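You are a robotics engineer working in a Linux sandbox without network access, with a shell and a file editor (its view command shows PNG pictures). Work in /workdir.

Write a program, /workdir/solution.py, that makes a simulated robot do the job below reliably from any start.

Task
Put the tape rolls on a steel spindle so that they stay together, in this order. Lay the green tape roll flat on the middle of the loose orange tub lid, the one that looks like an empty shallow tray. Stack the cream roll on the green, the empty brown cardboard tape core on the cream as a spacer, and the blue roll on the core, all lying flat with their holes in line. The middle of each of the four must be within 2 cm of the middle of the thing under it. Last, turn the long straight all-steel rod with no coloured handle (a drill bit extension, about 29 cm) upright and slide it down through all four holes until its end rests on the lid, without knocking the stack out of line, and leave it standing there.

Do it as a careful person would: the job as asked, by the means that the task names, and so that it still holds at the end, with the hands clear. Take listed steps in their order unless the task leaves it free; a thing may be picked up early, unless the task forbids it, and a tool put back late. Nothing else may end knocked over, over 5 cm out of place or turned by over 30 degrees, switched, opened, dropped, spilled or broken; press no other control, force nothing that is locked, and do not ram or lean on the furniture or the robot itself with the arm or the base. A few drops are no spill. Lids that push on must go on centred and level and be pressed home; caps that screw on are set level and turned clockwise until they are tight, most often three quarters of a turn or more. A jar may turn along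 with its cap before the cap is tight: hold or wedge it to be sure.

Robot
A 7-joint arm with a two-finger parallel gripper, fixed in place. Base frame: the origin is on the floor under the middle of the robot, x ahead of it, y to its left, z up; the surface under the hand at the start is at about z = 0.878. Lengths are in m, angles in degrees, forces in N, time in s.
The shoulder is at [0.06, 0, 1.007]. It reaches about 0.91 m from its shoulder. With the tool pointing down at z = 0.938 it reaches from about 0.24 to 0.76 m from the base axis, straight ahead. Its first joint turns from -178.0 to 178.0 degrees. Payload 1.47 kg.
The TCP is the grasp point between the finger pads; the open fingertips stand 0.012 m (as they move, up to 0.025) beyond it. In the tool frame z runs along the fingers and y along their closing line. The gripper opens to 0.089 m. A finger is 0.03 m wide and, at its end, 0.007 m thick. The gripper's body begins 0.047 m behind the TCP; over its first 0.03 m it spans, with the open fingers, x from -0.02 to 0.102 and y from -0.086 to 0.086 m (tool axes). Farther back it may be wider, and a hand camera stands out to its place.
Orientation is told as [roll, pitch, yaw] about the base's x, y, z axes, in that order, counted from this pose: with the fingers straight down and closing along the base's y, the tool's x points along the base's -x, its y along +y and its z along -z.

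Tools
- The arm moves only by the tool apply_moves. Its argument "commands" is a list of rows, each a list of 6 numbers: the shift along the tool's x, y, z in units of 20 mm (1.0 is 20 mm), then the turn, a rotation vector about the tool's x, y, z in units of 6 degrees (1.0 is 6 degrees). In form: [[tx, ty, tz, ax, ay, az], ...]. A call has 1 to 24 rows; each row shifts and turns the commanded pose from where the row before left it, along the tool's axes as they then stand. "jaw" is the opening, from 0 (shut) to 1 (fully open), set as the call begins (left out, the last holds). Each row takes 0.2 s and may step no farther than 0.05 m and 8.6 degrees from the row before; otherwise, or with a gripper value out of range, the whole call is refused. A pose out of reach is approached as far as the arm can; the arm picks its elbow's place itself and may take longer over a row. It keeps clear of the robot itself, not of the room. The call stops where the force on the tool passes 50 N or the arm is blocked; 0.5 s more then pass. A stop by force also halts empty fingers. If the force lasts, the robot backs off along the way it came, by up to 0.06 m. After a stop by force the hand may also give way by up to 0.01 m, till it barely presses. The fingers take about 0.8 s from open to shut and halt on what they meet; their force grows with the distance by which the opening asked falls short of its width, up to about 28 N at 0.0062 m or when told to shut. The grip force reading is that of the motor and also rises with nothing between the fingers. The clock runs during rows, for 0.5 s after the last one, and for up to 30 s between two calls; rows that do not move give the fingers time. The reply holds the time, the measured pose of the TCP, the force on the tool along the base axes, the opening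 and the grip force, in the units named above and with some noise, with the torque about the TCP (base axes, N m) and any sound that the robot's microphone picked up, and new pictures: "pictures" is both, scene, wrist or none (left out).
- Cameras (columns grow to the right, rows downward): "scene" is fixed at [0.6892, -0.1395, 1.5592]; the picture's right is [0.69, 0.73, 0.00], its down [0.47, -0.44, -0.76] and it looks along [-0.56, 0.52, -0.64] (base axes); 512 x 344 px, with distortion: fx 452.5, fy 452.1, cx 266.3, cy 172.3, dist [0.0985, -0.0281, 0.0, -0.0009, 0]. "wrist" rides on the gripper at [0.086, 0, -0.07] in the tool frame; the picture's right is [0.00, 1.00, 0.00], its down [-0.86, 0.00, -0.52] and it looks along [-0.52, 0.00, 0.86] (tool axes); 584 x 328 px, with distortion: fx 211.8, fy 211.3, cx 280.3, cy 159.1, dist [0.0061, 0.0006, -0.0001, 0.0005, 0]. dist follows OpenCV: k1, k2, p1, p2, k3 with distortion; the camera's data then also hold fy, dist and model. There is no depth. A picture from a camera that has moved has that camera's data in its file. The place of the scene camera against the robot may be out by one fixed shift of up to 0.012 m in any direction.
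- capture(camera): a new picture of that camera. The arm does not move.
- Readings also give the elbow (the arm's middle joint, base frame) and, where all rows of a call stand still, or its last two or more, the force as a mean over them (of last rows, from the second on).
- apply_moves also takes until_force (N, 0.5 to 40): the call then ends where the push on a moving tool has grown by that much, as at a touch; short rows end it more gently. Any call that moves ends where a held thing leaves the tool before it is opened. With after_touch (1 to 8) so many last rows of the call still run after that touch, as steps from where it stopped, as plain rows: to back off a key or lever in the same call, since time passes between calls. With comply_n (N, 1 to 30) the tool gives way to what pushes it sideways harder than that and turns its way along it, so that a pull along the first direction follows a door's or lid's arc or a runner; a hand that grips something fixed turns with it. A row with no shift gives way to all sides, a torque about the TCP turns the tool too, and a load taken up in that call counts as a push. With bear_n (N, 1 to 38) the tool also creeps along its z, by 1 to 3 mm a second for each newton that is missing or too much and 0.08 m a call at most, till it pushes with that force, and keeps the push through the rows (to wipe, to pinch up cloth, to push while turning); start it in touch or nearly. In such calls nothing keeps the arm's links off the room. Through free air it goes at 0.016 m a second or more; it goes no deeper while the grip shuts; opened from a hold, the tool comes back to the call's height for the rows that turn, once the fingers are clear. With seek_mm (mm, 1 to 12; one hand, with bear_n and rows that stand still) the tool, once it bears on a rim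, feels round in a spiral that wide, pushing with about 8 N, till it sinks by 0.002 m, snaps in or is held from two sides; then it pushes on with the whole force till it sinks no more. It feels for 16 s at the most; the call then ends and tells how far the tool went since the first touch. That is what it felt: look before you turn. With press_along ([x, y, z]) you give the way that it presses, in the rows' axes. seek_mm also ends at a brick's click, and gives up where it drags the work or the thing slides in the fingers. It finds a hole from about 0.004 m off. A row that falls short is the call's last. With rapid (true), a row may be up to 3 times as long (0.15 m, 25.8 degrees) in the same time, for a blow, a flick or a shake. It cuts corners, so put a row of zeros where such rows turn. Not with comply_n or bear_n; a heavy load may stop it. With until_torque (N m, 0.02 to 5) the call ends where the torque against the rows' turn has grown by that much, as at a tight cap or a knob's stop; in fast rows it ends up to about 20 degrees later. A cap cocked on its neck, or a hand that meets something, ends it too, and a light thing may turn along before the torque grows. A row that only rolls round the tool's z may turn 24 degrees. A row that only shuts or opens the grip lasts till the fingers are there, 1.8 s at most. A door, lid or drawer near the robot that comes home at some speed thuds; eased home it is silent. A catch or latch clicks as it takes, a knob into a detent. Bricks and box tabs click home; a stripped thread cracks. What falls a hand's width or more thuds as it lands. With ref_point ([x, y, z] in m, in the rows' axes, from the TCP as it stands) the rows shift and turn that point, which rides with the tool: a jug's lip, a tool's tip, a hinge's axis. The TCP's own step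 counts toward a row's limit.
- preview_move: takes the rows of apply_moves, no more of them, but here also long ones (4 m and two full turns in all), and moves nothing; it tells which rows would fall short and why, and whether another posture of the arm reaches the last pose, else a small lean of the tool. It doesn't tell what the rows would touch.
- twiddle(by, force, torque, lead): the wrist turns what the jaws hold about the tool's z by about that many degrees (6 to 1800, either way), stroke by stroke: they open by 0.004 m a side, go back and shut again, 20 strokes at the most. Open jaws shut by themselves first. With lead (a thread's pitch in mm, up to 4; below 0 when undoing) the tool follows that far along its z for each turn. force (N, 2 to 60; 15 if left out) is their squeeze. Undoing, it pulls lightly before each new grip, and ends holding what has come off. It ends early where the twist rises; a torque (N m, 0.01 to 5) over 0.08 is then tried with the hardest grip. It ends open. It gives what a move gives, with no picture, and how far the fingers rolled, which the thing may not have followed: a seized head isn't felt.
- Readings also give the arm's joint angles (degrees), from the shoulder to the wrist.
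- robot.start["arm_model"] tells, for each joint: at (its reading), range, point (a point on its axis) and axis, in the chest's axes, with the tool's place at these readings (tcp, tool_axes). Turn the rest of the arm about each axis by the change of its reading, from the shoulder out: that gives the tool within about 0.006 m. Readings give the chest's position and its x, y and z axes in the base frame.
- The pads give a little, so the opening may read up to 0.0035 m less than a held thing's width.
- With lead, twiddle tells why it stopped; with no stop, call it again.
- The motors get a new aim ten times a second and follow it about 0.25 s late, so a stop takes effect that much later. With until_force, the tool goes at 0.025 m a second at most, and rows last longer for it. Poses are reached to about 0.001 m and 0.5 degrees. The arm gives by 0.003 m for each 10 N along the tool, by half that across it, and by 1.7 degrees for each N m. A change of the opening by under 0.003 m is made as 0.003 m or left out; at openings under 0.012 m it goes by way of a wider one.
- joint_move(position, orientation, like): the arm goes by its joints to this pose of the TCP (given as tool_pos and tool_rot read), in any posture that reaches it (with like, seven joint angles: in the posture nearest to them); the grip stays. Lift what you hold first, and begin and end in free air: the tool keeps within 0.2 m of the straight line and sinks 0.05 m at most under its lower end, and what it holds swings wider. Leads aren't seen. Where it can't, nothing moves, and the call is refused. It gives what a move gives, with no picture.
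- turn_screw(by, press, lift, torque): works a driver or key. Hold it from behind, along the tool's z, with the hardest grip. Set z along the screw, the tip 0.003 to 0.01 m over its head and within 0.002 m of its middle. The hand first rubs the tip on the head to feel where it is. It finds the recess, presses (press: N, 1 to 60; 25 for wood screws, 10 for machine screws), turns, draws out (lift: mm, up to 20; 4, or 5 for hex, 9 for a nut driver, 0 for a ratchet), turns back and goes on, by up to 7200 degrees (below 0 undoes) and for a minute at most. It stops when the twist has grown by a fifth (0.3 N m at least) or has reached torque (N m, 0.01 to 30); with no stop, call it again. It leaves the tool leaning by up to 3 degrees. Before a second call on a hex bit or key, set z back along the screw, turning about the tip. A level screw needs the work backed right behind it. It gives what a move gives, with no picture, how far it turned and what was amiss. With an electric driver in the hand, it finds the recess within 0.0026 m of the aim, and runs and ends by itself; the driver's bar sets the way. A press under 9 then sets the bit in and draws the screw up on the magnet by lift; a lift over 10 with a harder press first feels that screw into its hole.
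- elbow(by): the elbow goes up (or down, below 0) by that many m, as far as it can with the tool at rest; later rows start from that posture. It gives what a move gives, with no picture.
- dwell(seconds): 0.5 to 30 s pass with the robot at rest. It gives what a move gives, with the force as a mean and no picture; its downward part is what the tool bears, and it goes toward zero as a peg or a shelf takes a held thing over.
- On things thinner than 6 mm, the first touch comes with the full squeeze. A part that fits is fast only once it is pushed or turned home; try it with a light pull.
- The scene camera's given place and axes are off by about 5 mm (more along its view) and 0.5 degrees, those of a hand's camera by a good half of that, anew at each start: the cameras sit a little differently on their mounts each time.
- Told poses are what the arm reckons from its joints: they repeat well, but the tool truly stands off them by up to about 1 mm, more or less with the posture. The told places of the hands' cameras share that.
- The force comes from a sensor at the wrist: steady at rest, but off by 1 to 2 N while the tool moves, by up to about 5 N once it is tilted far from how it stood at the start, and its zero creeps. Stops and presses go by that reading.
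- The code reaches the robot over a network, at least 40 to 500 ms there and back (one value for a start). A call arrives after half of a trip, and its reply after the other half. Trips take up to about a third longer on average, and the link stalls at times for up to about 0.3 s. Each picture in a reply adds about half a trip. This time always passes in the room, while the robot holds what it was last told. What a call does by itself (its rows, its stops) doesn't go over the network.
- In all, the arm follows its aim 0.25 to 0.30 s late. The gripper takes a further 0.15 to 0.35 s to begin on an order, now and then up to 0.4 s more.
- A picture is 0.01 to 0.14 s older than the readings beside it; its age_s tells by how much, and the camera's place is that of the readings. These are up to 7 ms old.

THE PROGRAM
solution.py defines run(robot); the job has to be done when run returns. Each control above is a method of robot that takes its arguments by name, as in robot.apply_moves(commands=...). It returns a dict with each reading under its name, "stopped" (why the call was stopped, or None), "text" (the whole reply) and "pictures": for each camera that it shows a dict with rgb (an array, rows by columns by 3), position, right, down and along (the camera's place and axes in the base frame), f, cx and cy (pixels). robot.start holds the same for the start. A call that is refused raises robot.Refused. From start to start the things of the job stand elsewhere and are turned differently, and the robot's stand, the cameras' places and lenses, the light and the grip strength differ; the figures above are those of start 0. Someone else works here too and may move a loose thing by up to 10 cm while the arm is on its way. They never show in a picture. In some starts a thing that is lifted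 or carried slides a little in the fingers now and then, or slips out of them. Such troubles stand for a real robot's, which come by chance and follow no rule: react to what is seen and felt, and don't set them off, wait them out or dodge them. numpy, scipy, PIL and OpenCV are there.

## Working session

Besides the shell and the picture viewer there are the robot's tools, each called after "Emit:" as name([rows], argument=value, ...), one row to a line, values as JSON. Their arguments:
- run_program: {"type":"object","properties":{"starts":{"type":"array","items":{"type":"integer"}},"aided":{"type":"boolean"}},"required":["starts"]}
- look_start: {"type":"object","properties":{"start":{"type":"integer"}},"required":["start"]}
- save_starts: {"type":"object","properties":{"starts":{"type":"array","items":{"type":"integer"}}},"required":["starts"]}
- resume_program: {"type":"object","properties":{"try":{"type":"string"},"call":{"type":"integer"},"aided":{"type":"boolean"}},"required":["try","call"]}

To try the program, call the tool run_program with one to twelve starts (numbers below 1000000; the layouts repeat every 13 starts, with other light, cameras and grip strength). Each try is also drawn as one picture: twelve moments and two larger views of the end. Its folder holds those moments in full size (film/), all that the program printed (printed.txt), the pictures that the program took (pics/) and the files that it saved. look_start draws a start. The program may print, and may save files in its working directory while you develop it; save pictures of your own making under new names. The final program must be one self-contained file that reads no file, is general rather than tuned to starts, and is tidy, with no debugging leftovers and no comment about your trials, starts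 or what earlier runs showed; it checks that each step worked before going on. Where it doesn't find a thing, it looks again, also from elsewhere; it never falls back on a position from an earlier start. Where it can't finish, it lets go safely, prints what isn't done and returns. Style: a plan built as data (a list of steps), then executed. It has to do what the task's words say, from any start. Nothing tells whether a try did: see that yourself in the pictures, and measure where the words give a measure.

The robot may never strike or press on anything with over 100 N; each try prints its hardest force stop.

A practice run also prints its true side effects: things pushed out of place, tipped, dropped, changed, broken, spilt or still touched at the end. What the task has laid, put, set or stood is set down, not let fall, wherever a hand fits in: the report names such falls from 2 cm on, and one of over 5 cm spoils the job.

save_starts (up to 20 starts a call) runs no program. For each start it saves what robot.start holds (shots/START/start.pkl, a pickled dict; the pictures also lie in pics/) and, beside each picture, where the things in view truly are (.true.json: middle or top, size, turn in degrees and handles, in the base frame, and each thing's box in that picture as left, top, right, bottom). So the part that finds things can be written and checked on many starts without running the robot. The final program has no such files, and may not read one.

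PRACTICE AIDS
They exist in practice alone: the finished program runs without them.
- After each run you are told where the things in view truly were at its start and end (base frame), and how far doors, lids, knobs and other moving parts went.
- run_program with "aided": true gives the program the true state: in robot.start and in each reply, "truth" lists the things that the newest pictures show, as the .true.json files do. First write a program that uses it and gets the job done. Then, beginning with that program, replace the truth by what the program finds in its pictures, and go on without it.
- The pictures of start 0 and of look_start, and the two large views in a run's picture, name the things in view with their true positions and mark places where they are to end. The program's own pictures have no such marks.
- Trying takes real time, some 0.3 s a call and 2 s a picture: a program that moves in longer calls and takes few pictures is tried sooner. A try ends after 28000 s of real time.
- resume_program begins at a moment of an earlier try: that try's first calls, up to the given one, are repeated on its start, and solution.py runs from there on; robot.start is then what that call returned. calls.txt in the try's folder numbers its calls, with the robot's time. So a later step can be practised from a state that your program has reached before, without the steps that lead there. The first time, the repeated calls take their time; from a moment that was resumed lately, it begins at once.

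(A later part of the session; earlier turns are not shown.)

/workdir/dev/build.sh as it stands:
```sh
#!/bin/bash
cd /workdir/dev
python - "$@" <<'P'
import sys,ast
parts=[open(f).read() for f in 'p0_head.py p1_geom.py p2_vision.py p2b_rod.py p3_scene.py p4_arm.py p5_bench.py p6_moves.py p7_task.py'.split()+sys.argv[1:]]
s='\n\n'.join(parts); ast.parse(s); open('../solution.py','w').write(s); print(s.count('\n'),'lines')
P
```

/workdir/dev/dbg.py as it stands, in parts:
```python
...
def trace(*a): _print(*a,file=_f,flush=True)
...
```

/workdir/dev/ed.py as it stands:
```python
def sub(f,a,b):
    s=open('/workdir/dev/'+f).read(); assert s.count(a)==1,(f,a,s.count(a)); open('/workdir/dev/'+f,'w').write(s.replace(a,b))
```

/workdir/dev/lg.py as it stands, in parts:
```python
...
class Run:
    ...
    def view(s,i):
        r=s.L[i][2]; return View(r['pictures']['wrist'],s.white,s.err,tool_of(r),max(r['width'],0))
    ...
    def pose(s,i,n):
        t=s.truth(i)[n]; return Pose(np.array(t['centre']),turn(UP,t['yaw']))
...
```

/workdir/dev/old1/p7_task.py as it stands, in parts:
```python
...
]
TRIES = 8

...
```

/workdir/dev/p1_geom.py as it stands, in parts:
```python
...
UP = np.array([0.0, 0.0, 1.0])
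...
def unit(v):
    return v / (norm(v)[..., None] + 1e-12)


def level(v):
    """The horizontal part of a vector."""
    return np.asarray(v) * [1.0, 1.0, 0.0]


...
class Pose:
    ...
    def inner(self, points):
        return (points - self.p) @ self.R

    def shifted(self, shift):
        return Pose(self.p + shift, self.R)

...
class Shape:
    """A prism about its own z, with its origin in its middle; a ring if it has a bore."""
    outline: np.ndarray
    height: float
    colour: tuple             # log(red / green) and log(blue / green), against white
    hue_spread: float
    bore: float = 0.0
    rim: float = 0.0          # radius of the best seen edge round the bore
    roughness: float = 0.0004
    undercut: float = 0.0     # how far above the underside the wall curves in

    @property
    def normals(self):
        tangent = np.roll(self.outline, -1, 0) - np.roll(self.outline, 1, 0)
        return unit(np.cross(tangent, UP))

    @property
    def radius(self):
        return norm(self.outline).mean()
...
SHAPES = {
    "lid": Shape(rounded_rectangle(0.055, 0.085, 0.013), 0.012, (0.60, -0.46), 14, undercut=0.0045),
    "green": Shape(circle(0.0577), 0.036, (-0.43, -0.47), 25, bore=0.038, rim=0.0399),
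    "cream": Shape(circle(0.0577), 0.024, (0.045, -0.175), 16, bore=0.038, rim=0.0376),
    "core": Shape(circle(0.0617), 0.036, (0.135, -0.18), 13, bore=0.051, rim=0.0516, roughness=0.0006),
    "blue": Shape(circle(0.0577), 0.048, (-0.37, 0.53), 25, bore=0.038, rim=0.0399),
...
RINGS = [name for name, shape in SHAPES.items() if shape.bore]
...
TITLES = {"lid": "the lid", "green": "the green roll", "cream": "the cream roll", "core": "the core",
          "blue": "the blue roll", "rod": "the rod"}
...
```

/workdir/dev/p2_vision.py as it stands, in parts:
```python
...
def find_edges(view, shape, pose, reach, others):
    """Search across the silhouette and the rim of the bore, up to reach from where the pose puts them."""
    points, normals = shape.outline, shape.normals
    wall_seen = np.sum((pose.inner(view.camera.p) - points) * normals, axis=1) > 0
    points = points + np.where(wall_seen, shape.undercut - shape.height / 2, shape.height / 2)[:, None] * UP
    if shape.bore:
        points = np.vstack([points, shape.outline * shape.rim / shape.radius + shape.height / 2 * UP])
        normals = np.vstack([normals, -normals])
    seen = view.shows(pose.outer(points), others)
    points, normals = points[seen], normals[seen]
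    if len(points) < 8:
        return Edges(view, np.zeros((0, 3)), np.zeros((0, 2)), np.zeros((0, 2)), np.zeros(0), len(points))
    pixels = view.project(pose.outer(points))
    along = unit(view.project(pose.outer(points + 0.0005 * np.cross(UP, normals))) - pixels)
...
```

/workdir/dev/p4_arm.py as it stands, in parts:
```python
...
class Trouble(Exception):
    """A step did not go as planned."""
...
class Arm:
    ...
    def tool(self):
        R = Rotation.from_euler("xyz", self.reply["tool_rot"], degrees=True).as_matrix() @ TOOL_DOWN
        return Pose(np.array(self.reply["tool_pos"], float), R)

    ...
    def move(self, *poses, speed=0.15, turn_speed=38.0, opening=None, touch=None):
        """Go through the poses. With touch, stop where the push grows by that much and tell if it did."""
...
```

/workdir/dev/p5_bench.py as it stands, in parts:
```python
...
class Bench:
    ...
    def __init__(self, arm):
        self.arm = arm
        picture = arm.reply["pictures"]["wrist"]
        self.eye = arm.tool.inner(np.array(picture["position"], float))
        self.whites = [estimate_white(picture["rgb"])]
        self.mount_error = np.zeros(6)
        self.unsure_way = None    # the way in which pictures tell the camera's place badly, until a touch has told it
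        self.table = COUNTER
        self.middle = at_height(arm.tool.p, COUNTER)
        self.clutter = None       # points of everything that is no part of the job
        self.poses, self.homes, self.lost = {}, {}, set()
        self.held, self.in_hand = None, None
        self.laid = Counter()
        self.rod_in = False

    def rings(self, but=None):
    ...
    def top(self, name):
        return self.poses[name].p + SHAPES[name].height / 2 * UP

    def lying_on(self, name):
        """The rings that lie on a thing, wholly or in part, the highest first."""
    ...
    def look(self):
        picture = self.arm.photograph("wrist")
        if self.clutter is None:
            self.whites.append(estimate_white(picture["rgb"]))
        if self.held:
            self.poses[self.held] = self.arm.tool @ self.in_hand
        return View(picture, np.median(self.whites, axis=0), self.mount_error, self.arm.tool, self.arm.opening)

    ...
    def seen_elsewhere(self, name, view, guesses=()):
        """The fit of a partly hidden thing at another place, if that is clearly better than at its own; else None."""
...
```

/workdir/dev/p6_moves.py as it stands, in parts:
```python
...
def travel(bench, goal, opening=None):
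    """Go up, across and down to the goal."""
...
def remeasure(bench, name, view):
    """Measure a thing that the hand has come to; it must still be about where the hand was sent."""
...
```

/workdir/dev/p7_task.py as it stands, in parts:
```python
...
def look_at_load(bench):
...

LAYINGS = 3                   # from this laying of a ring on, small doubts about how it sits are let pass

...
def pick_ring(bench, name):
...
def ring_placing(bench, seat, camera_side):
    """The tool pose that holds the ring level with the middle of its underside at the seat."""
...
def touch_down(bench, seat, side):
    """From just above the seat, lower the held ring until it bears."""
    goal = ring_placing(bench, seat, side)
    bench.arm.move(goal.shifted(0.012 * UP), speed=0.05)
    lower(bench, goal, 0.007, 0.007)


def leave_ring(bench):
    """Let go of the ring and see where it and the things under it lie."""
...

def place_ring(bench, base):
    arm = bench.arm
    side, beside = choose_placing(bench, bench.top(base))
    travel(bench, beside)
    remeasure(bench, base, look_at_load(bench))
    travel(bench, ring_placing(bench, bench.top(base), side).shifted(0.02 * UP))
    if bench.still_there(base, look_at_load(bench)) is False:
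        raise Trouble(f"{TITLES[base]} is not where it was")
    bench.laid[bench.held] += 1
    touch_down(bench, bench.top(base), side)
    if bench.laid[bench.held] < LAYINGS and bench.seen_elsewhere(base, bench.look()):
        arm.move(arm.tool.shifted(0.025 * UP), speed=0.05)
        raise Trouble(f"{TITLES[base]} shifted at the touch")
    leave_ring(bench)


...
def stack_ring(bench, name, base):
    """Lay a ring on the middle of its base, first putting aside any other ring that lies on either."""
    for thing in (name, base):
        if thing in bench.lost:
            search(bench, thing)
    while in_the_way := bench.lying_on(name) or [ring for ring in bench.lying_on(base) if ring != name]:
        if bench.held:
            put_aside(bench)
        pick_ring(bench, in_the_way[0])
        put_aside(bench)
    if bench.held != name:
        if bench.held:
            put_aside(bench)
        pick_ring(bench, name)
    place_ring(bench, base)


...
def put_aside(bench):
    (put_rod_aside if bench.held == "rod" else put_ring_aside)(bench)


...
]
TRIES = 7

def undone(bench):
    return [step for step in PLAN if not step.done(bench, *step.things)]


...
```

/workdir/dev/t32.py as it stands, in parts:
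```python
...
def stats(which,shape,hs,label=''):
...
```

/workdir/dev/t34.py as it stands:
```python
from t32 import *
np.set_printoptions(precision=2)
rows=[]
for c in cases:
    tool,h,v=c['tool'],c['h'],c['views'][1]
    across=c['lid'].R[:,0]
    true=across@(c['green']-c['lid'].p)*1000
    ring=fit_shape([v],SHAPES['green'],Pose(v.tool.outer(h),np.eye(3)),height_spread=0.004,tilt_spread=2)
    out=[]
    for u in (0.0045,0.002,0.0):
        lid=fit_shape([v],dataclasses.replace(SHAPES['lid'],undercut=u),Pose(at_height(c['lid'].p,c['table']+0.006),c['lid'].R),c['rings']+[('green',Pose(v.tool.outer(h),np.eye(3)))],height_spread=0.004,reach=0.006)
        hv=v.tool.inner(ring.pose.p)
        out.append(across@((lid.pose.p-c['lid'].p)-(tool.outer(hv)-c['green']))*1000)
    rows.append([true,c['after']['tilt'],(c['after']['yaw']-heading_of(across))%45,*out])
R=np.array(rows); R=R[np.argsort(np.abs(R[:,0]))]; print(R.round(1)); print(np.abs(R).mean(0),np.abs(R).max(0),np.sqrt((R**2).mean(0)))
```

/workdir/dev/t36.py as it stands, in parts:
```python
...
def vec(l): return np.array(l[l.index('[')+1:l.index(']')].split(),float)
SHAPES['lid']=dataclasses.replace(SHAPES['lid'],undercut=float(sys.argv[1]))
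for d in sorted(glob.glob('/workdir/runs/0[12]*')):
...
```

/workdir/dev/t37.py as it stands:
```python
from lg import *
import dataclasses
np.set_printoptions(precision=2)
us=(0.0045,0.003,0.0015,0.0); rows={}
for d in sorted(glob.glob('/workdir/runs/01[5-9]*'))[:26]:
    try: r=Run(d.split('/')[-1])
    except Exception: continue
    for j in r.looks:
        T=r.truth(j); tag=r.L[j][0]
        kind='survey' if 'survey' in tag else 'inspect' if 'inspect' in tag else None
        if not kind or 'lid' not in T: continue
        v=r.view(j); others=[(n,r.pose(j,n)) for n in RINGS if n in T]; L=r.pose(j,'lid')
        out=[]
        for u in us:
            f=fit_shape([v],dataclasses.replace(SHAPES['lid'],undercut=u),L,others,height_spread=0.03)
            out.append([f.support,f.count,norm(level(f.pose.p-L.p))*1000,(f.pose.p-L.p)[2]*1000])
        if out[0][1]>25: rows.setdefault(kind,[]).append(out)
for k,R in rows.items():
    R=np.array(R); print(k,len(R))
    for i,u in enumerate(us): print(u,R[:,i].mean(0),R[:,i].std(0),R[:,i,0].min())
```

```bash
cd /workdir/dev && cp -r /workdir/dev/p*.py old1/ 2>/dev/null; mkdir -p v1 && cp p*.py v1/ && python - <<'E'
from ed import sub
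sub('p1_geom.py',"    undercut: float = 0.0     # how far above the underside the wall curves in\n","    taper: float = 0.0        # how far the wall's foot is set in from its top\n")
sub('p1_geom.py',"undercut=0.0045","taper=0.003")
sub('p2_vision.py',"""    points, normals = shape.outline, shape.normals
    wall_seen = np.sum((pose.inner(view.camera.p) - points) * normals, axis=1) > 0
    points = points + np.where(wall_seen, shape.undercut - shape.height / 2, shape.height / 2)[:, None] * UP
""","""    points, normals = shape.outline + shape.height / 2 * UP, shape.normals
    wall_normals = shape.height * normals - shape.taper * UP
    wall_seen = np.sum((pose.inner(view.camera.p) - points) * wall_normals, axis=1) > 0
    points[wall_seen] -= shape.height * UP + shape.taper * normals[wall_seen]
""")
E
sed -i 's/undercut=u/taper=u/; s/us=(0.0045,0.003,0.0015,0.0)/us=(0.001,0.002,0.003,0.004)/' t37.py t32.py t34.py; sed -i 's/undercut=float/taper=float/' t36.py; python t37.py; cat > t38.py <<'E'
from t32 import *
np.set_printoptions(precision=2)
for u in (0.001,0.002,0.003,0.004):
    for which in (0,1):
        stats(which,dataclasses.replace(SHAPES['lid'],taper=u),0.008,'t%.4f'%u)
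E
python t38.py
```

```text
survey 128
0.001 [ 0.99 94.24  1.47 -0.32] [0.02 5.74 1.07 1.45] 0.8829787234042553
0.002 [ 1.   94.46  1.47  0.56] [0.01 5.53 1.11 1.14] 0.9634146341463414
0.003 [ 0.99 93.98  1.73  1.07] [0.02 6.13 1.21 1.04] 0.84375
0.004 [ 0.98 93.27  1.89  1.21] [0.04 6.57 1.26 1.1 ] 0.8229166666666666
inspect 16
0.001 [ 0.9  54.5   1.23 -0.16] [0.03 4.72 0.78 1.51] 0.85
0.002 [ 0.92 55.31  1.5  -0.11] [0.02 4.77 0.78 1.24] 0.8666666666666667
0.003 [ 0.92 55.56  2.27 -0.19] [0.03 4.99 0.9  1.31] 0.8688524590163934
0.004 [ 0.91 55.25  3.26 -0.03] [0.03 4.99 0.98 1.22] 0.8360655737704918
t0.0010 0 0.008 mean [ 0.74 -1.16  0.15  1.15 -1.62  1.36  0.96 66.39] sd [0.7  1.04 0.59 1.04 1.2  0.91 0.03 2.41] max across 4.0
t0.0010 1 0.008 mean [ 0.34 -0.76  0.24  0.74 -1.22  1.06  0.99 47.64] sd [0.76 0.91 0.46 1.05 1.07 0.77 0.02 3.22] max across 3.3
t0.0020 0 0.008 mean [ 1.49 -0.54  0.72  1.9  -1.01  1.95  0.95 65.31] sd [0.74 0.92 0.46 1.07 1.1  1.07 0.02 2.15] max across 4.7
t0.0020 1 0.008 mean [ 1.32 -0.92  0.36  1.72 -1.39  1.87  0.91 44.58] sd [0.73 0.89 0.51 1.05 1.04 0.97 0.03 3.36] max across 4.4
t0.0030 0 0.008 mean [ 1.81 -0.16  1.02  2.21 -0.63  2.29  0.93 64.03] sd [0.91 1.05 0.6  1.21 1.23 1.23 0.03 3.05] max across 4.7
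t0.0030 1 0.008 mean [ 2.19 -1.09  0.38  2.6  -1.56  2.78  0.86 42.67] sd [0.71 0.91 0.52 1.05 1.06 1.01 0.03 3.  ] max across 5.4
t0.0040 0 0.008 mean [ 1.87 -0.06  1.1   2.27 -0.52  2.4   0.93 63.94] sd [0.99 1.24 0.77 1.27 1.4  1.34 0.03 3.11] max across 4.7
t0.0040 1 0.008 mean [ 2.59 -1.21  0.37  3.   -1.68  3.2   0.83 41.17] sd [0.8  0.95 0.51 1.12 1.08 1.15 0.05 2.48] max across 6.3
```

```bash
cd /workdir/dev && cp v1/p*.py . && sed -i 's/taper=u/undercut=u/' t37.py t32.py t34.py && python - <<'E'
from ed import sub
sub('p5_bench.py',"""        self.laid = Counter()
""","""        self.laid = Counter()
        self.allowance = {name: np.zeros(3) for name in RINGS}      # how far off its base's middle a ring is aimed
""")
sub('p7_task.py',"LAYINGS = 3 ","LAYINGS = 4 ")
sub('p7_task.py',"TRIES = 7","TRIES = 8")
sub('p7_task.py',"""def place_ring(bench, base):
    arm = bench.arm
""","""def place_ring(bench, base):
    arm, name = bench.arm, bench.held
""")
sub('p7_task.py',"""    bench.laid[bench.held] += 1
    touch_down(bench, bench.top(base), side)
    if bench.laid[bench.held] < LAYINGS and bench.seen_elsewhere(base, bench.look()):
        arm.move(arm.tool.shifted(0.025 * UP), speed=0.05)
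        raise Trouble(f"{TITLES[base]} shifted at the touch")
    leave_ring(bench)
""","""    bench.laid[name] += 1
    touch_down(bench, bench.top(base) + bench.allowance[name], side)
    if bench.laid[name] < LAYINGS and bench.seen_elsewhere(base, bench.look()):
        arm.move(arm.tool.shifted(0.025 * UP), speed=0.05)
        raise Trouble(f"{TITLES[base]} shifted at the touch")
    leave_ring(bench)
    # A ring that has tipped lacked support on its low side, so any further laying is aimed a little that way.
    bench.allowance[name] += 0.002 * unit(level(bench.poses[name].R[:, 2]))
""")
E
./build.sh dbg.py && diff <(cat v1/p*.py) <(cat p*.py); awk 'length>120' p*.py
```

```text
1777 lines
866a867
>         self.allowance = {name: np.zeros(3) for name in RINGS}      # how far off its base's middle a ring is aimed
1304c1305
< LAYINGS = 3                   # from this laying of a ring on, small doubts about how it sits are let pass
---
> LAYINGS = 4                   # from this laying of a ring on, small doubts about how it sits are let pass
1381c1382
<     arm = bench.arm
---
>     arm, name = bench.arm, bench.held
1388,1390c1389,1391
<     bench.laid[bench.held] += 1
<     touch_down(bench, bench.top(base), side)
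<     if bench.laid[bench.held] < LAYINGS and bench.seen_elsewhere(base, bench.look()):
---
>     bench.laid[name] += 1
>     touch_down(bench, bench.top(base) + bench.allowance[name], side)
>     if bench.laid[name] < LAYINGS and bench.seen_elsewhere(base, bench.look()):
1393a1395,1396
>     # A ring that has tipped lacked support on its low side, so any further laying is aimed a little that way.
>     bench.allowance[name] += 0.002 * unit(level(bench.poses[name].R[:, 2]))
1631c1634
< TRIES = 7
---
> TRIES = 8
```

```bash
cd /workdir/dev && cat > x3.py <<'E'
_place = place_ring
def place_ring(bench, base):
    if base == "lid" and not bench.laid["green"] and not bench.allowance["green"].any():
        bench.allowance["green"] += 0.004 * bench.poses["lid"].R[:, 0] * (1 if round(bench.table * 1e4) % 2 else -1)
    try: _place(bench, base)
    finally: trace('     allowance', {k: np.round(v * 1000, 1) for k, v in bench.allowance.items()}, dict(bench.laid))
E
./build.sh dbg.py x3.py
```

```text
1785 lines
```

Emit:
run_program(starts=[271828,140229,314159,404040,707106,1001], aided=true)

```text
start 271828: the program ran to its end; ended at 283 s after 155 calls; force stops 0; side effects: none; picture: runs/024_start271828/film.png
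truly, at the start (base frame, m): tape roll middle [0.396, 0.17, 0.916], turned 45.0 degrees; tub lid middle [0.304, 0.29, 0.903], turned 135.0 degrees; tape roll middle [0.162, 0.34, 0.909], turned -54.0 degrees; spent tape roll middle [0.49, 0.277, 0.916], turned 45.0 degrees; tape roll middle [0.559, 0.431, 0.922], turned 45.0 degrees; drill bit extension middle [0.38, 0.448, 0.904], turned 22.0 degrees; water bottle cap middle [0.104, 0.459, 1.095], turned 65.0 degrees; water bottle middle [0.104, 0.458, 0.992], turned 65.0 degrees; half sandpaper sheet middle [0.046, 0.64, 0.975], its own corners [[0.047, 0.533, 0.975], [0.149, 0.669, 0.975], [0.045, 0.747, 0.976], [-0.057, 0.611, 0.975]], 100% lying open; small mixing paddle middle [0.189, 0.542, 0.909], turned -39.0 degrees; patch compound tub middle [0.053, 0.647, 0.926], turned 49.0 degrees
truly, at the end (base frame, m): tape roll middle [0.305, 0.288, 0.927], turned 85.0 degrees; tub lid middle [0.306, 0.289, 0.903], turned 134.0 degrees; tape roll middle [0.308, 0.288, 0.957], turned -7.0 degrees; spent tape roll middle [0.311, 0.292, 0.987], turned 54.0 degrees; tape roll middle [0.311, 0.292, 1.029], turned 60.0 degrees; drill bit extension middle [0.314, 0.291, 1.046], turned -131.0 degrees; nail set middle [0.64, 0.336, 0.905], turned -17.0 degrees; spray bottle trigger middle [0.758, 0.131, 0.982], turned to -0.0 degrees (shut 0.0, open 24.0); sandpaper pack middle [0.642, -0.006, 0.882], turned 43.0 degrees; hose swivel middle [0.682, 0.399, 0.913], turned 25.0 degrees; spare cabinet panel middle [0.469, 0.504, 0.888], turned 44.0 degrees; nut driver middle [0.658, 0.495, 0.908], turned 31.0 degrees
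truly, parts that move: spray bottle trigger turns from 0 (shut) to 24 (open) degrees: -0 at the start, -0 to -0 on the way, -0 at the end
Done.

start 140229: the program ran to its end; ended at 269 s after 155 calls; force stops 0; side effects: none; picture: runs/024_start140229/film.png
truly, at the start (base frame, m): tape roll middle [0.396, 0.17, 0.916], turned 45.0 degrees; tub lid middle [0.304, 0.29, 0.903], turned 135.0 degrees; tape roll middle [0.162, 0.34, 0.909], turned -54.0 degrees; spent tape roll middle [0.49, 0.277, 0.916], turned 45.0 degrees; tape roll middle [0.559, 0.431, 0.922], turned 45.0 degrees; drill bit extension middle [0.38, 0.448, 0.904], turned 22.0 degrees; water bottle cap middle [0.104, 0.459, 1.095], turned 65.0 degrees; water bottle middle [0.104, 0.458, 0.992], turned 65.0 degrees; small mixing paddle middle [0.189, 0.542, 0.909], turned -39.0 degrees; half sandpaper sheet middle [0.046, 0.64, 0.975], its own corners [[0.047, 0.533, 0.975], [0.149, 0.669, 0.975], [0.045, 0.747, 0.976], [-0.057, 0.611, 0.975]], 100% lying open; spare cabinet panel middle [0.469, 0.504, 0.888], turned 44.0 degrees; patch compound tub middle [0.053, 0.647, 0.926], turned 49.0 degrees
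truly, at the end (base frame, m): tape roll middle [0.308, 0.286, 0.927], turned 89.0 degrees; tub lid middle [0.306, 0.289, 0.903], turned 134.0 degrees; tape roll middle [0.309, 0.285, 0.957], turned 0.0 degrees; spent tape roll middle [0.31, 0.288, 0.987], turned 54.0 degrees; tape roll middle [0.309, 0.288, 1.029], turned 62.0 degrees; drill bit extension middle [0.31, 0.287, 1.046], turned -131.0 degrees; nail set middle [0.64, 0.336, 0.905], turned -17.0 degrees; spray bottle trigger middle [0.758, 0.131, 0.982], turned to -0.0 degrees (shut 0.0, open 24.0); sandpaper pack middle [0.642, -0.006, 0.882], turned 43.0 degrees; hose swivel middle [0.682, 0.399, 0.913], turned 25.0 degrees; spare cabinet panel middle [0.469, 0.504, 0.888], turned 44.0 degrees; nut driver middle [0.658, 0.495, 0.908], turned 31.0 degrees
truly, parts that move: spray bottle trigger turns from 0 (shut) to 24 (open) degrees: -0 at the start, -0 to -0 on the way, -0 at the end
Done.

start 314159: the program ran to its end; ended at 357 s after 194 calls; force stops 0; side effects: none; picture: runs/024_start314159/film.png
truly, at the start (base frame, m): tape roll middle [0.361, 0.205, 0.916], turned 45.0 degrees; tub lid middle [0.269, 0.325, 0.903], turned 135.0 degrees; tape roll middle [0.188, 0.44, 0.909], turned -140.0 degrees; spent tape roll middle [0.455, 0.313, 0.916], turned 45.0 degrees; tape roll middle [0.523, 0.467, 0.922], turned 45.0 degrees; drill bit extension middle [0.344, 0.484, 0.904], turned 22.0 degrees; water bottle cap middle [0.069, 0.494, 1.095], turned 65.0 degrees; water bottle middle [0.069, 0.494, 0.992], turned 65.0 degrees; small mixing paddle middle [0.154, 0.578, 0.909], turned -39.0 degrees; half sandpaper sheet middle [0.011, 0.675, 0.975],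 its own corners [[0.011, 0.568, 0.975], [0.114, 0.704, 0.975], [0.01, 0.782, 0.976], [-0.092, 0.647, 0.975]], 100% lying open; spare cabinet panel middle [0.434, 0.539, 0.888], turned 44.0 degrees; patch compound tub middle [0.018, 0.682, 0.926], turned 49.0 degrees
truly, at the end (base frame, m): tape roll middle [0.276, 0.318, 0.927], turned 82.0 degrees; tub lid middle [0.276, 0.319, 0.903], turned 130.0 degrees; tape roll middle [0.278, 0.318, 0.957], turned -163.0 degrees; spent tape roll middle [0.28, 0.319, 0.987], turned 51.0 degrees; tape roll middle [0.28, 0.319, 1.029], turned 53.0 degrees; drill bit extension middle [0.282, 0.318, 1.046], turned -140.0 degrees; nail set middle [0.605, 0.371, 0.905], turned -17.0 degrees; hose swivel middle [0.647, 0.435, 0.913], turned 25.0 degrees; spare cabinet panel middle [0.434, 0.539, 0.888], turned 44.0 degrees; nut driver middle [0.622, 0.53, 0.908], turned 31.0 degrees
truly, parts that move: spray bottle trigger turns from 0 (shut) to 24 (open) degrees: -0 at the start, -0 to -0 on the way, -0 at the end
Done.

start 404040: the program ran to its end; ended at 268 s after 135 calls; force stops 0; side effects: none; picture: runs/024_start404040/film.png
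truly, at the start (base frame, m): tape roll middle [0.325, 0.17, 0.916], turned 45.0 degrees; tub lid middle [0.233, 0.29, 0.903], turned 135.0 degrees; tape roll middle [0.123, 0.369, 0.909], turned 53.0 degrees; spent tape roll middle [0.419, 0.277, 0.916], turned 45.0 degrees; tape roll middle [0.488, 0.431, 0.922], turned 45.0 degrees; drill bit extension middle [0.309, 0.448, 0.904], turned 22.0 degrees; water bottle cap middle [0.033, 0.459, 1.095], turned 65.0 degrees; water bottle middle [0.034, 0.458, 0.992], turned 65.0 degrees; half sandpaper sheet middle [-0.025, 0.64, 0.975], its own corners [[-0.024, 0.533, 0.975], [0.078, 0.669, 0.975], [-0.025, 0.747, 0.976], [-0.128, 0.611, 0.975]], 100% lying open; small mixing paddle middle [0.119, 0.542, 0.909], turned -39.0 degrees; patch compound tub middle [-0.018, 0.647, 0.926], turned 49.0 degrees; spare cabinet panel middle [0.398, 0.504, 0.888], turned 44.0 degrees
truly, at the end (base frame, m): tape roll middle [0.232, 0.291, 0.927], turned 67.0 degrees; tub lid middle [0.234, 0.291, 0.903], turned 135.0 degrees; tape roll middle [0.234, 0.288, 0.957], turned 109.0 degrees; spent tape roll middle [0.236, 0.288, 0.987], turned 56.0 degrees; tape roll middle [0.235, 0.285, 1.029], turned 11.0 degrees; drill bit extension middle [0.236, 0.288, 1.046], turned -137.0 degrees; nail set middle [0.569, 0.336, 0.905], turned -17.0 degrees; sandpaper pack middle [0.571, -0.006, 0.882], turned 43.0 degrees; hose swivel middle [0.612, 0.399, 0.913], turned 25.0 degrees; spare cabinet panel middle [0.398, 0.504, 0.888], turned 44.0 degrees; nut driver middle [0.587, 0.495, 0.908], turned 31.0 degrees; water bottle cap middle [0.033, 0.459, 1.095], turned 65.0 degrees; spray gun extension middle [0.648, 0.507, 0.919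], turned 33.0 degrees
truly, parts that move: spray bottle trigger turns from 0 (shut) to 24 (open) degrees: -0 at the start, -0 to -0 on the way, -0 at the end
Done.

start 707106: the program ran to its end; ended at 326 s after 156 calls; force stops 0; side effects: none; picture: runs/024_start707106/film.png
truly, at the start (base frame, m): tape roll middle [0.431, 0.134, 0.916], turned 45.0 degrees; tub lid middle [0.307, 0.204, 0.903], turned -44.0 degrees; tape roll middle [0.219, 0.347, 0.909], turned 45.0 degrees; spent tape roll middle [0.525, 0.242, 0.916], turned 45.0 degrees; tape roll middle [0.594, 0.396, 0.922], turned 45.0 degrees; drill bit extension middle [0.415, 0.413, 0.904], turned 22.0 degrees; water bottle cap middle [0.139, 0.423, 1.095], turned 65.0 degrees; water bottle middle [0.14, 0.423, 0.992], turned 65.0 degrees; small mixing paddle middle [0.225, 0.507, 0.909], turned -39.0 degrees; half sandpaper sheet middle [0.081, 0.605, 0.975], its own corners [[0.082, 0.498, 0.975], [0.184, 0.633, 0.975], [0.081, 0.712, 0.976], [-0.022, 0.576, 0.975]], 100% lying open; spare cabinet panel middle [0.504, 0.469, 0.888], turned 44.0 degrees; patch compound tub middle [0.088, 0.612, 0.926], turned 49.0 degrees
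truly, at the end (base frame, m): tape roll middle [0.31, 0.2, 0.927], turned 93.0 degrees; tub lid middle [0.308, 0.202, 0.903], turned -45.0 degrees; tape roll middle [0.312, 0.2, 0.957], turned 21.0 degrees; spent tape roll middle [0.311, 0.2, 0.987], turned 12.0 degrees; tape roll middle [0.31, 0.199, 1.029], turned 44.0 degrees; drill bit extension middle [0.311, 0.201, 1.046], turned -142.0 degrees; nail set middle [0.675, 0.301, 0.905], turned -17.0 degrees
truly, parts that move: spray bottle trigger turns from 0 (shut) to 24 (open) degrees: -0 at the start, -0 to -0 on the way, -0 at the end; grey caulking gun trigger turns from 0 (shut) to 26 (open) degrees: -0 at the start, -0 to -0 on the way, -0 at the end
Done.

start 1001: the program ran to its end; ended at 291 s after 163 calls; force stops 0; side effects: none; picture: runs/024_start1001/film.png
truly, at the start (base frame, m): tape roll middle [0.325, 0.17, 0.916], turned 45.0 degrees; tub lid middle [0.233, 0.29, 0.903], turned 135.0 degrees; tape roll middle [0.123, 0.369, 0.909], turned 53.0 degrees; spent tape roll middle [0.419, 0.277, 0.916], turned 45.0 degrees; tape roll middle [0.488, 0.431, 0.922], turned 45.0 degrees; drill bit extension middle [0.309, 0.448, 0.904], turned 22.0 degrees; nail set middle [0.569, 0.336, 0.905], turned -17.0 degrees; spare cabinet panel middle [0.398, 0.504, 0.888], turned 44.0 degrees; water bottle cap middle [0.033, 0.459, 1.095], turned 65.0 degrees; hose swivel middle [0.612, 0.4, 0.913], turned 25.0 degrees; nut driver middle [0.587, 0.495, 0.908], turned 31.0 degrees; water bottle middle [0.034, 0.458, 0.992], turned 65.0 degrees; spray bottle trigger middle [0.687, 0.131, 0.982], turned to -0.0 degrees (shut 0.0, open 24.0); small mixing paddle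 middle [0.119, 0.542, 0.909], turned -39.0 degrees; spray gun extension middle [0.648, 0.507, 0.919], turned 33.0 degrees
truly, at the end (base frame, m): tape roll middle [0.233, 0.29, 0.923], turned 66.0 degrees; tub lid middle [0.235, 0.29, 0.903], turned 135.0 degrees; tape roll middle [0.235, 0.289, 0.953], turned 130.0 degrees; spent tape roll middle [0.237, 0.288, 0.983], turned 66.0 degrees; tape roll middle [0.24, 0.286, 1.025], turned 4.0 degrees; drill bit extension middle [0.239, 0.288, 1.046], turned -137.0 degrees; nail set middle [0.569, 0.336, 0.905], turned -17.0 degrees; spray bottle trigger middle [0.687, 0.131, 0.982], turned to -0.0 degrees (shut 0.0, open 24.0); sandpaper pack middle [0.571, -0.006, 0.882], turned 43.0 degrees; hose swivel middle [0.612, 0.4, 0.913], turned 25.0 degrees; spare cabinet panel middle [0.398, 0.504, 0.888], turned 44.0 degrees; nut driver middle [0.587, 0.495, 0.908], turned 31.0 degrees; spray bottle middle [0.719, 0.14, 0.887], turned -165.0 degrees; water bottle cap middle [0.033, 0.459, 1.095], turned 65.0 degrees; spray gun extension middle [0.648, 0.507, 0.919], turned 33.0 degrees
truly, parts that move: spray bottle trigger turns from 0 (shut) to 24 (open) degrees: -0 at the start, -0 to -0 on the way, -0 at the end
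stack the core on the cream roll: the core is not where it was
Done.
```

```bash
cd /workdir/runs && for s in 271828 140229 314159 404040 707106; do echo == $s; grep -E "allowance|>>>" 024_start$s/trace.txt | cut -c1-70,190-260 | head -5; done; echo; grep -nE "green|lid|place_ring/touch_down/lower|allow|>>>|true cream" 024_start1001/trace.txt | cut -c1-200 | head -90
```

```text
== 271828
     allowance {'green': array([-1.4,  1.4,  0. ]), 'cream': array([0.
     allowance {'green': array([-1.4,  1.4,  0. ]), 'cream': array([0.
     allowance {'green': array([-1.4,  1.4,  0. ]), 'cream': array([0.
     allowance {'green': array([-1.4,  1.4,  0. ]), 'cream': array([0.
     allowance {'green': array([-1.4,  1.4,  0. ]), 'cream': array([0.
== 140229
     allowance {'green': array([ 1.4, -1.4,  0. ]), 'cream': array([0.
     allowance {'green': array([ 1.4, -1.4,  0. ]), 'cream': array([0.
     allowance {'green': array([ 1.4, -1.4,  0. ]), 'cream': array([0.
     allowance {'green': array([ 1.4, -1.4,  0. ]), 'cream': array([0.
     allowance {'green': array([ 1.4, -1.4,  0. ]), 'cream': array([0.
== 314159
     allowance {'green': array([ 1.4, -1.4,  0. ]), 'cream': array([0.
     allowance {'green': array([0., 0., 0.]), 'cream': array([0., 0., 
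     allowance {'green': array([-1.3,  1.5,  0. ]), 'cream': array([0.
     allowance {'green': array([-1.3,  1.5,  0. ]), 'cream': array([0.
     allowance {'green': array([-1.3,  1.5,  0. ]), 'cream': array([0.
== 404040
     allowance {'green': array([-2.8,  2.8,  0. ]), 'cream': array([0.
     allowance {'green': array([-2.8,  2.8,  0. ]), 'cream': array([0.
     allowance {'green': array([-2.8,  2.8,  0. ]), 'cream': array([0.
     allowance {'green': array([-2.8,  2.8,  0. ]), 'cream': array([0.
>>> Done.
== 707106
     allowance {'green': array([ 1.5, -1.4,  0. ]), 'cream': array([0.
     allowance {'green': array([ 1.5, -1.4,  0. ]), 'cream': array([0.
     allowance {'green': array([ 1.5, -1.4,  0. ]), 'cream': array([0.
     allowance {'green': array([ 1.5, -1.4,  0. ]), 'cream': array([0.
     allowance {'green': array([ 1.5, -1.4,  0. ]), 'cream': array([0.

24:        lid [0.2343 0.29   0.9039] tilt 0.0 err [1.3 0.  0.9] true tilt 0
25:        green [0.3264 0.1694 0.9173] tilt 0.0 err [ 1.4 -0.6  1.3] true tilt 0
35:     measure True green [0.3261 0.169  0.9175] tilt 0.0 err [ 1.1 -1.   1.5] true tilt 0
39:     measure True green [0.3261 0.1686 0.9177] tilt 0.0 err [ 1.1 -1.4  1.7] true tilt 0
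46:     * true green [0.326, 0.168, 0.916] 43.0 0
48:     * true green [0.326, 0.169, 0.931] 43.0 0
50:     held green [0.3259 0.1691 0.93  ] tilt 0.4 err [-0.1  0.1 -1. ] true tilt 0 in hand [  0.  -45.3  13.9]
54:     * true green [0.326, 0.168, 0.935] 43.0 0
56:     * true green [0.293, 0.401, 0.953] 66.0 0
58:     held green [0.2926 0.4003 0.9527] tilt 0.3 err [-0.4  0.3 -1.3] true tilt 0 in hand [  0.  -45.3  13.8]
59:     measure True lid [0.2343 0.2885 0.9028] tilt 0.0 err [ 1.3 -1.5 -0.2] true tilt 0
62:     * true green [0.234, 0.288, 0.947] 66.0 0
64:     held green [0.2342 0.2892 0.9467] tilt 0.3 err [ 0.2  0.2 -1.3] true tilt 0 in hand [  0.  -45.3  14.1]
65:     still lid True 0.98 48 [-0.1  0.9  0.4]
67:     * true green [0.231, 0.291, 0.94] 66.0 0
68:#39 place_ring/place_ring/touch_down/lower 77.5 [0.2098, 0.2509, 0.9401] [-0.1, 0.3, 151.6] F [-0.4, 0.0, 0.4] w 0.025 27.4 q [58, -35, 2, 152, 1, 62, 87] stopped in row 16: the force on the tool c
69:     * true green [0.231, 0.29, 0.927] 66.0 0
74:     measure True green [0.2333 0.2891 0.9281] tilt 0.0 err [ 1.3 -0.9  1.1] true tilt 0
75:     covered lid [0.2343 0.2885 0.9028] tilt 0.0 err [ 0.3 -1.5 -0.2] true tilt 0
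76:     covered green [0.2333 0.2891 0.9281] tilt 0.0 err [ 1.3 -0.9  1.1] true tilt 0
80:     allowance {'green': array([-2.8,  2.8,  0. ]), 'cream': array([0., 0., 0.]), 'core': array([0., 0., 0.]), 'blue': array([0., 0., 0.])} {'green': 1}
92:     * true cream [0.123, 0.367, 0.909] 53.0 0
94:     * true cream [0.123, 0.367, 0.923] 53.0 0
100:     * true cream [0.123, 0.367, 0.931] 53.0 0
102:     * true cream [0.154, 0.385, 0.985] 109.0 1
105:     measure True green [0.2338 0.2901 0.9279] tilt 0.0 err [1.8 0.1 0.9] true tilt 0
108:     * true cream [0.234, 0.29, 0.98] 109.0 3
111:     still green True 0.9 43 [-0.  -0.4  0. ]
113:     * true cream [0.235, 0.29, 0.972] 109.0 3
114:#59 place_ring/place_ring/touch_down/lower 109.4 [0.2638, 0.2559, 0.9779] [0.4, 2.8, -140.4] F [-0.4, 0.5, -0.8] w 0.0182 27.8 q [66, -32, -12, 144, -8, 65, 19] stopped in row 17: the force on the
115:     * true green [0.232, 0.29, 0.923] 66.0 4
116:     * true cream [0.236, 0.29, 0.959] 109.0 3
119:     * true cream [0.236, 0.289, 0.953] 107.0 4
123:     covered lid [0.2343 0.2885 0.9028] tilt 0.0 err [-0.7 -1.5 -0.2] true tilt 0
124:     covered green [0.2338 0.2901 0.9279] tilt 0.0 err [1.8 0.1 4.9] true tilt 4
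128:     allowance {'green': array([-2.8,  2.8,  0. ]), 'cream': array([ 1.4, -1.4,  0. ]), 'core': array([0., 0., 0.]), 'blue': array([0., 0., 0.])} {'green': 1, 'cream': 1}
140:     * true cream [0.238, 0.289, 0.953] 108.0 4
142:     * true cream [0.237, 0.289, 0.967] 108.0 4
148:     * true cream [0.237, 0.289, 0.982] 108.0 4
150:     * true cream [0.356, 0.261, 0.986] 130.0 1
153:     measure True green [0.234  0.2901 0.9241] tilt 4.3 err [1.  0.1 1.1] true tilt 4
156:     * true cream [0.233, 0.291, 0.979] 130.0 3
158:     * true cream [0.234, 0.291, 0.976] 130.0 3
161:     still green True 1.0 47 [ 0.  -0.   0.2]
163:     * true cream [0.235, 0.289, 0.968] 130.0 0
164:#80 place_ring/place_ring/touch_down/lower 140.3 [0.1913, 0.2996, 0.9771] [-0.1, 0.1, -103.1] F [-0.5, 0.1, 0.9] w 0.024 28.3 q [76, -29, -9, 142, -4, 67, -6] stopped in row 15: the force on the t
165:     * true cream [0.235, 0.289, 0.957] 130.0 0
168:     * true cream [0.235, 0.289, 0.953] 130.0 4
173:     covered lid [0.2343 0.2885 0.9028] tilt 0.0 err [-0.7 -1.5 -0.2] true tilt 0
174:     covered green [0.234  0.2901 0.9241] tilt 4.3 err [1.  0.1 1.1] true tilt 4
178:     allowance {'green': array([-2.8,  2.8,  0. ]), 'cream': array([ 2.8, -2.9,  0. ]), 'core': array([0., 0., 0.]), 'blue': array([0., 0., 0.])} {'green': 1, 'cream': 2}
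188:>>> stack the core on the cream roll: the core is not where it was
225:#106 place_ring/place_ring/touch_down/lower 180.3 [0.2789, 0.256, 0.9984] [-0.5, 0.2, -127.8] F [-0.3, 0.3, 1.0] w 0.0144 27.5 q [67, -28, -15, 138, -7, 70, 4] stopped in row 14: the force on the 
233:     covered lid [0.2343 0.2885 0.9028] tilt 0.0 err [-0.7 -1.5 -0.2] true tilt 0
234:     covered green [0.234  0.2901 0.9241] tilt 4.3 err [1.  0.1 1.1] true tilt 4
238:     allowance {'green': array([-2.8,  2.8,  0. ]), 'cream': array([ 2.8, -2.9,  0. ]), 'core': array([ 1.5, -1.4,  0. ]), 'blue': array([0., 0., 0.])} {'green': 1, 'cream': 2, 'core': 1}
274:#127 place_ring/place_ring/touch_down/lower 214.7 [0.2269, 0.2435, 1.044] [-0.1, 0.0, 165.4] F [-0.4, 0.3, -1.2] w 0.0198 27.4 q [73, -38, -13, 136, -8, 81, 79] stopped in row 15: the force on the
282:     covered lid [0.2343 0.2885 0.9028] tilt 0.0 err [-0.7 -1.5 -0.2] true tilt 0
283:     covered green [0.234  0.2901 0.9241] tilt 4.3 err [1.  0.1 1.1] true tilt 4
287:     allowance {'green': array([-2.8,  2.8,  0. ]), 'cream': array([ 2.8, -2.9,  0. ]), 'core': array([ 1.5, -1.4,  0. ]), 'blue': array([ 1.3, -1.5,  0. ])} {'green': 1, 'cream': 2, 'core': 1, 'b
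349:     covered lid [0.2343 0.2885 0.9028] tilt 0.0 err [-0.7 -1.5 -0.2] true tilt 0
350:     covered green [0.234  0.2901 0.9241] tilt 4.3 err [1.  0.1 1.1] true tilt 4
354:>>> Done.
```

```bash
cd /workdir/dev && python - <<'E'
from ed import sub
sub('p7_task.py',"""    leave_ring(bench)
    # A ring that has tipped lacked support on its low side, so any further laying is aimed a little that way.
    bench.allowance[name] += 0.002 * unit(level(bench.poses[name].R[:, 2]))
""","""    leave_ring(bench)
""")
sub('p7_task.py',"""    remeasure(bench, base, look_at_load(bench))
    travel(bench, ring_placing(bench, bench.top(base), side).shifted(0.02 * UP))
""","""    remeasure(bench, base, look_at_load(bench))
    if undone(bench)[0].things != (name, base):
        raise Trouble("an earlier step has come undone")
    travel(bench, ring_placing(bench, bench.top(base), side).shifted(0.02 * UP))
""")
sub('p7_task.py',"""            put_aside(bench)
        pick_ring(bench, name)
    place_ring(bench, base)
""","""            put_aside(bench)
        # A ring that has tipped on its base lacked support on its low side, so it is next aimed a little that way.
        low_side = unit(level(bench.poses[name].R[:, 2])) * (name in bench.lying_on(base))
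        pick_ring(bench, name)
        bench.allowance[name] += 0.002 * low_side
    place_ring(bench, base)
""")
E
cat > x3.py <<'E'
_place = place_ring
def place_ring(bench, base):
    first = base == "lid" and not bench.laid["green"]
    if first:
        way = bench.poses["lid"].R[:, 0] * (1 if round(bench.table * 1e4) % 2 else -1)
        bench.allowance["green"] = 0.006 * way
    try: _place(bench, base)
    finally: trace('     allowance', {k: np.round(v * 1000, 1) for k, v in bench.allowance.items()}, dict(bench.laid))
    if first:
        bench.allowance["green"] = 0.002 * way
        bench.poses["green"] = Pose(bench.top("lid") + 0.016 * UP, np.eye(3))
E
./build.sh dbg.py x3.py; awk 'length>120' p*.py; sed -n '/^def place_ring/,/^def rests_on/p' p7_task.py
```

```text
1793 lines
def place_ring(bench, base):
    arm, name = bench.arm, bench.held
    side, beside = choose_placing(bench, bench.top(base))
    travel(bench, beside)
    remeasure(bench, base, look_at_load(bench))
    if undone(bench)[0].things != (name, base):
        raise Trouble("an earlier step has come undone")
    travel(bench, ring_placing(bench, bench.top(base), side).shifted(0.02 * UP))
    if bench.still_there(base, look_at_load(bench)) is False:
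        raise Trouble(f"{TITLES[base]} is not where it was")
    bench.laid[name] += 1
    touch_down(bench, bench.top(base) + bench.allowance[name], side)
    if bench.laid[name] < LAYINGS and bench.seen_elsewhere(base, bench.look()):
        arm.move(arm.tool.shifted(0.025 * UP), speed=0.05)
        raise Trouble(f"{TITLES[base]} shifted at the touch")
    leave_ring(bench)


def put_ring_aside(bench):
    """Set the held ring down on the freest of the places near where the rings first lay."""
    relief, points = bench.relief(bench.table - 0.1), body_points(bench.held)
    seats = [at_height(bench.homes[name].p, bench.table) for name in RINGS]
    seat = max(seats, key=lambda seat: relief.clearance(seat + points + SHAPES[bench.held].height / 2 * UP, 0.03)
               - 0.01 * norm(seat - bench.homes[bench.held].p))
    side, _ = choose_placing(bench, seat)
    travel(bench, ring_placing(bench, seat, side).shifted(0.02 * UP))
    look_at_load(bench)
    touch_down(bench, seat, side)
    leave_ring(bench)


def stack_ring(bench, name, base):
    """Lay a ring on the middle of its base, first putting aside any other ring that lies on either."""
    for thing in (name, base):
        if thing in bench.lost:
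            search(bench, thing)
    while in_the_way := bench.lying_on(name) or [ring for ring in bench.lying_on(base) if ring != name]:
        if bench.held:
            put_aside(bench)
        pick_ring(bench, in_the_way[0])
        put_aside(bench)
    if bench.held != name:
        if bench.held:
            put_aside(bench)
        # A ring that has tipped on its base lacked support on its low side, so it is next aimed a little that way.
        low_side = unit(level(bench.poses[name].R[:, 2])) * (name in bench.lying_on(base))
        pick_ring(bench, name)
        bench.allowance[name] += 0.002 * low_side
    place_ring(bench, base)


def rests_on(bench, name, base):
```

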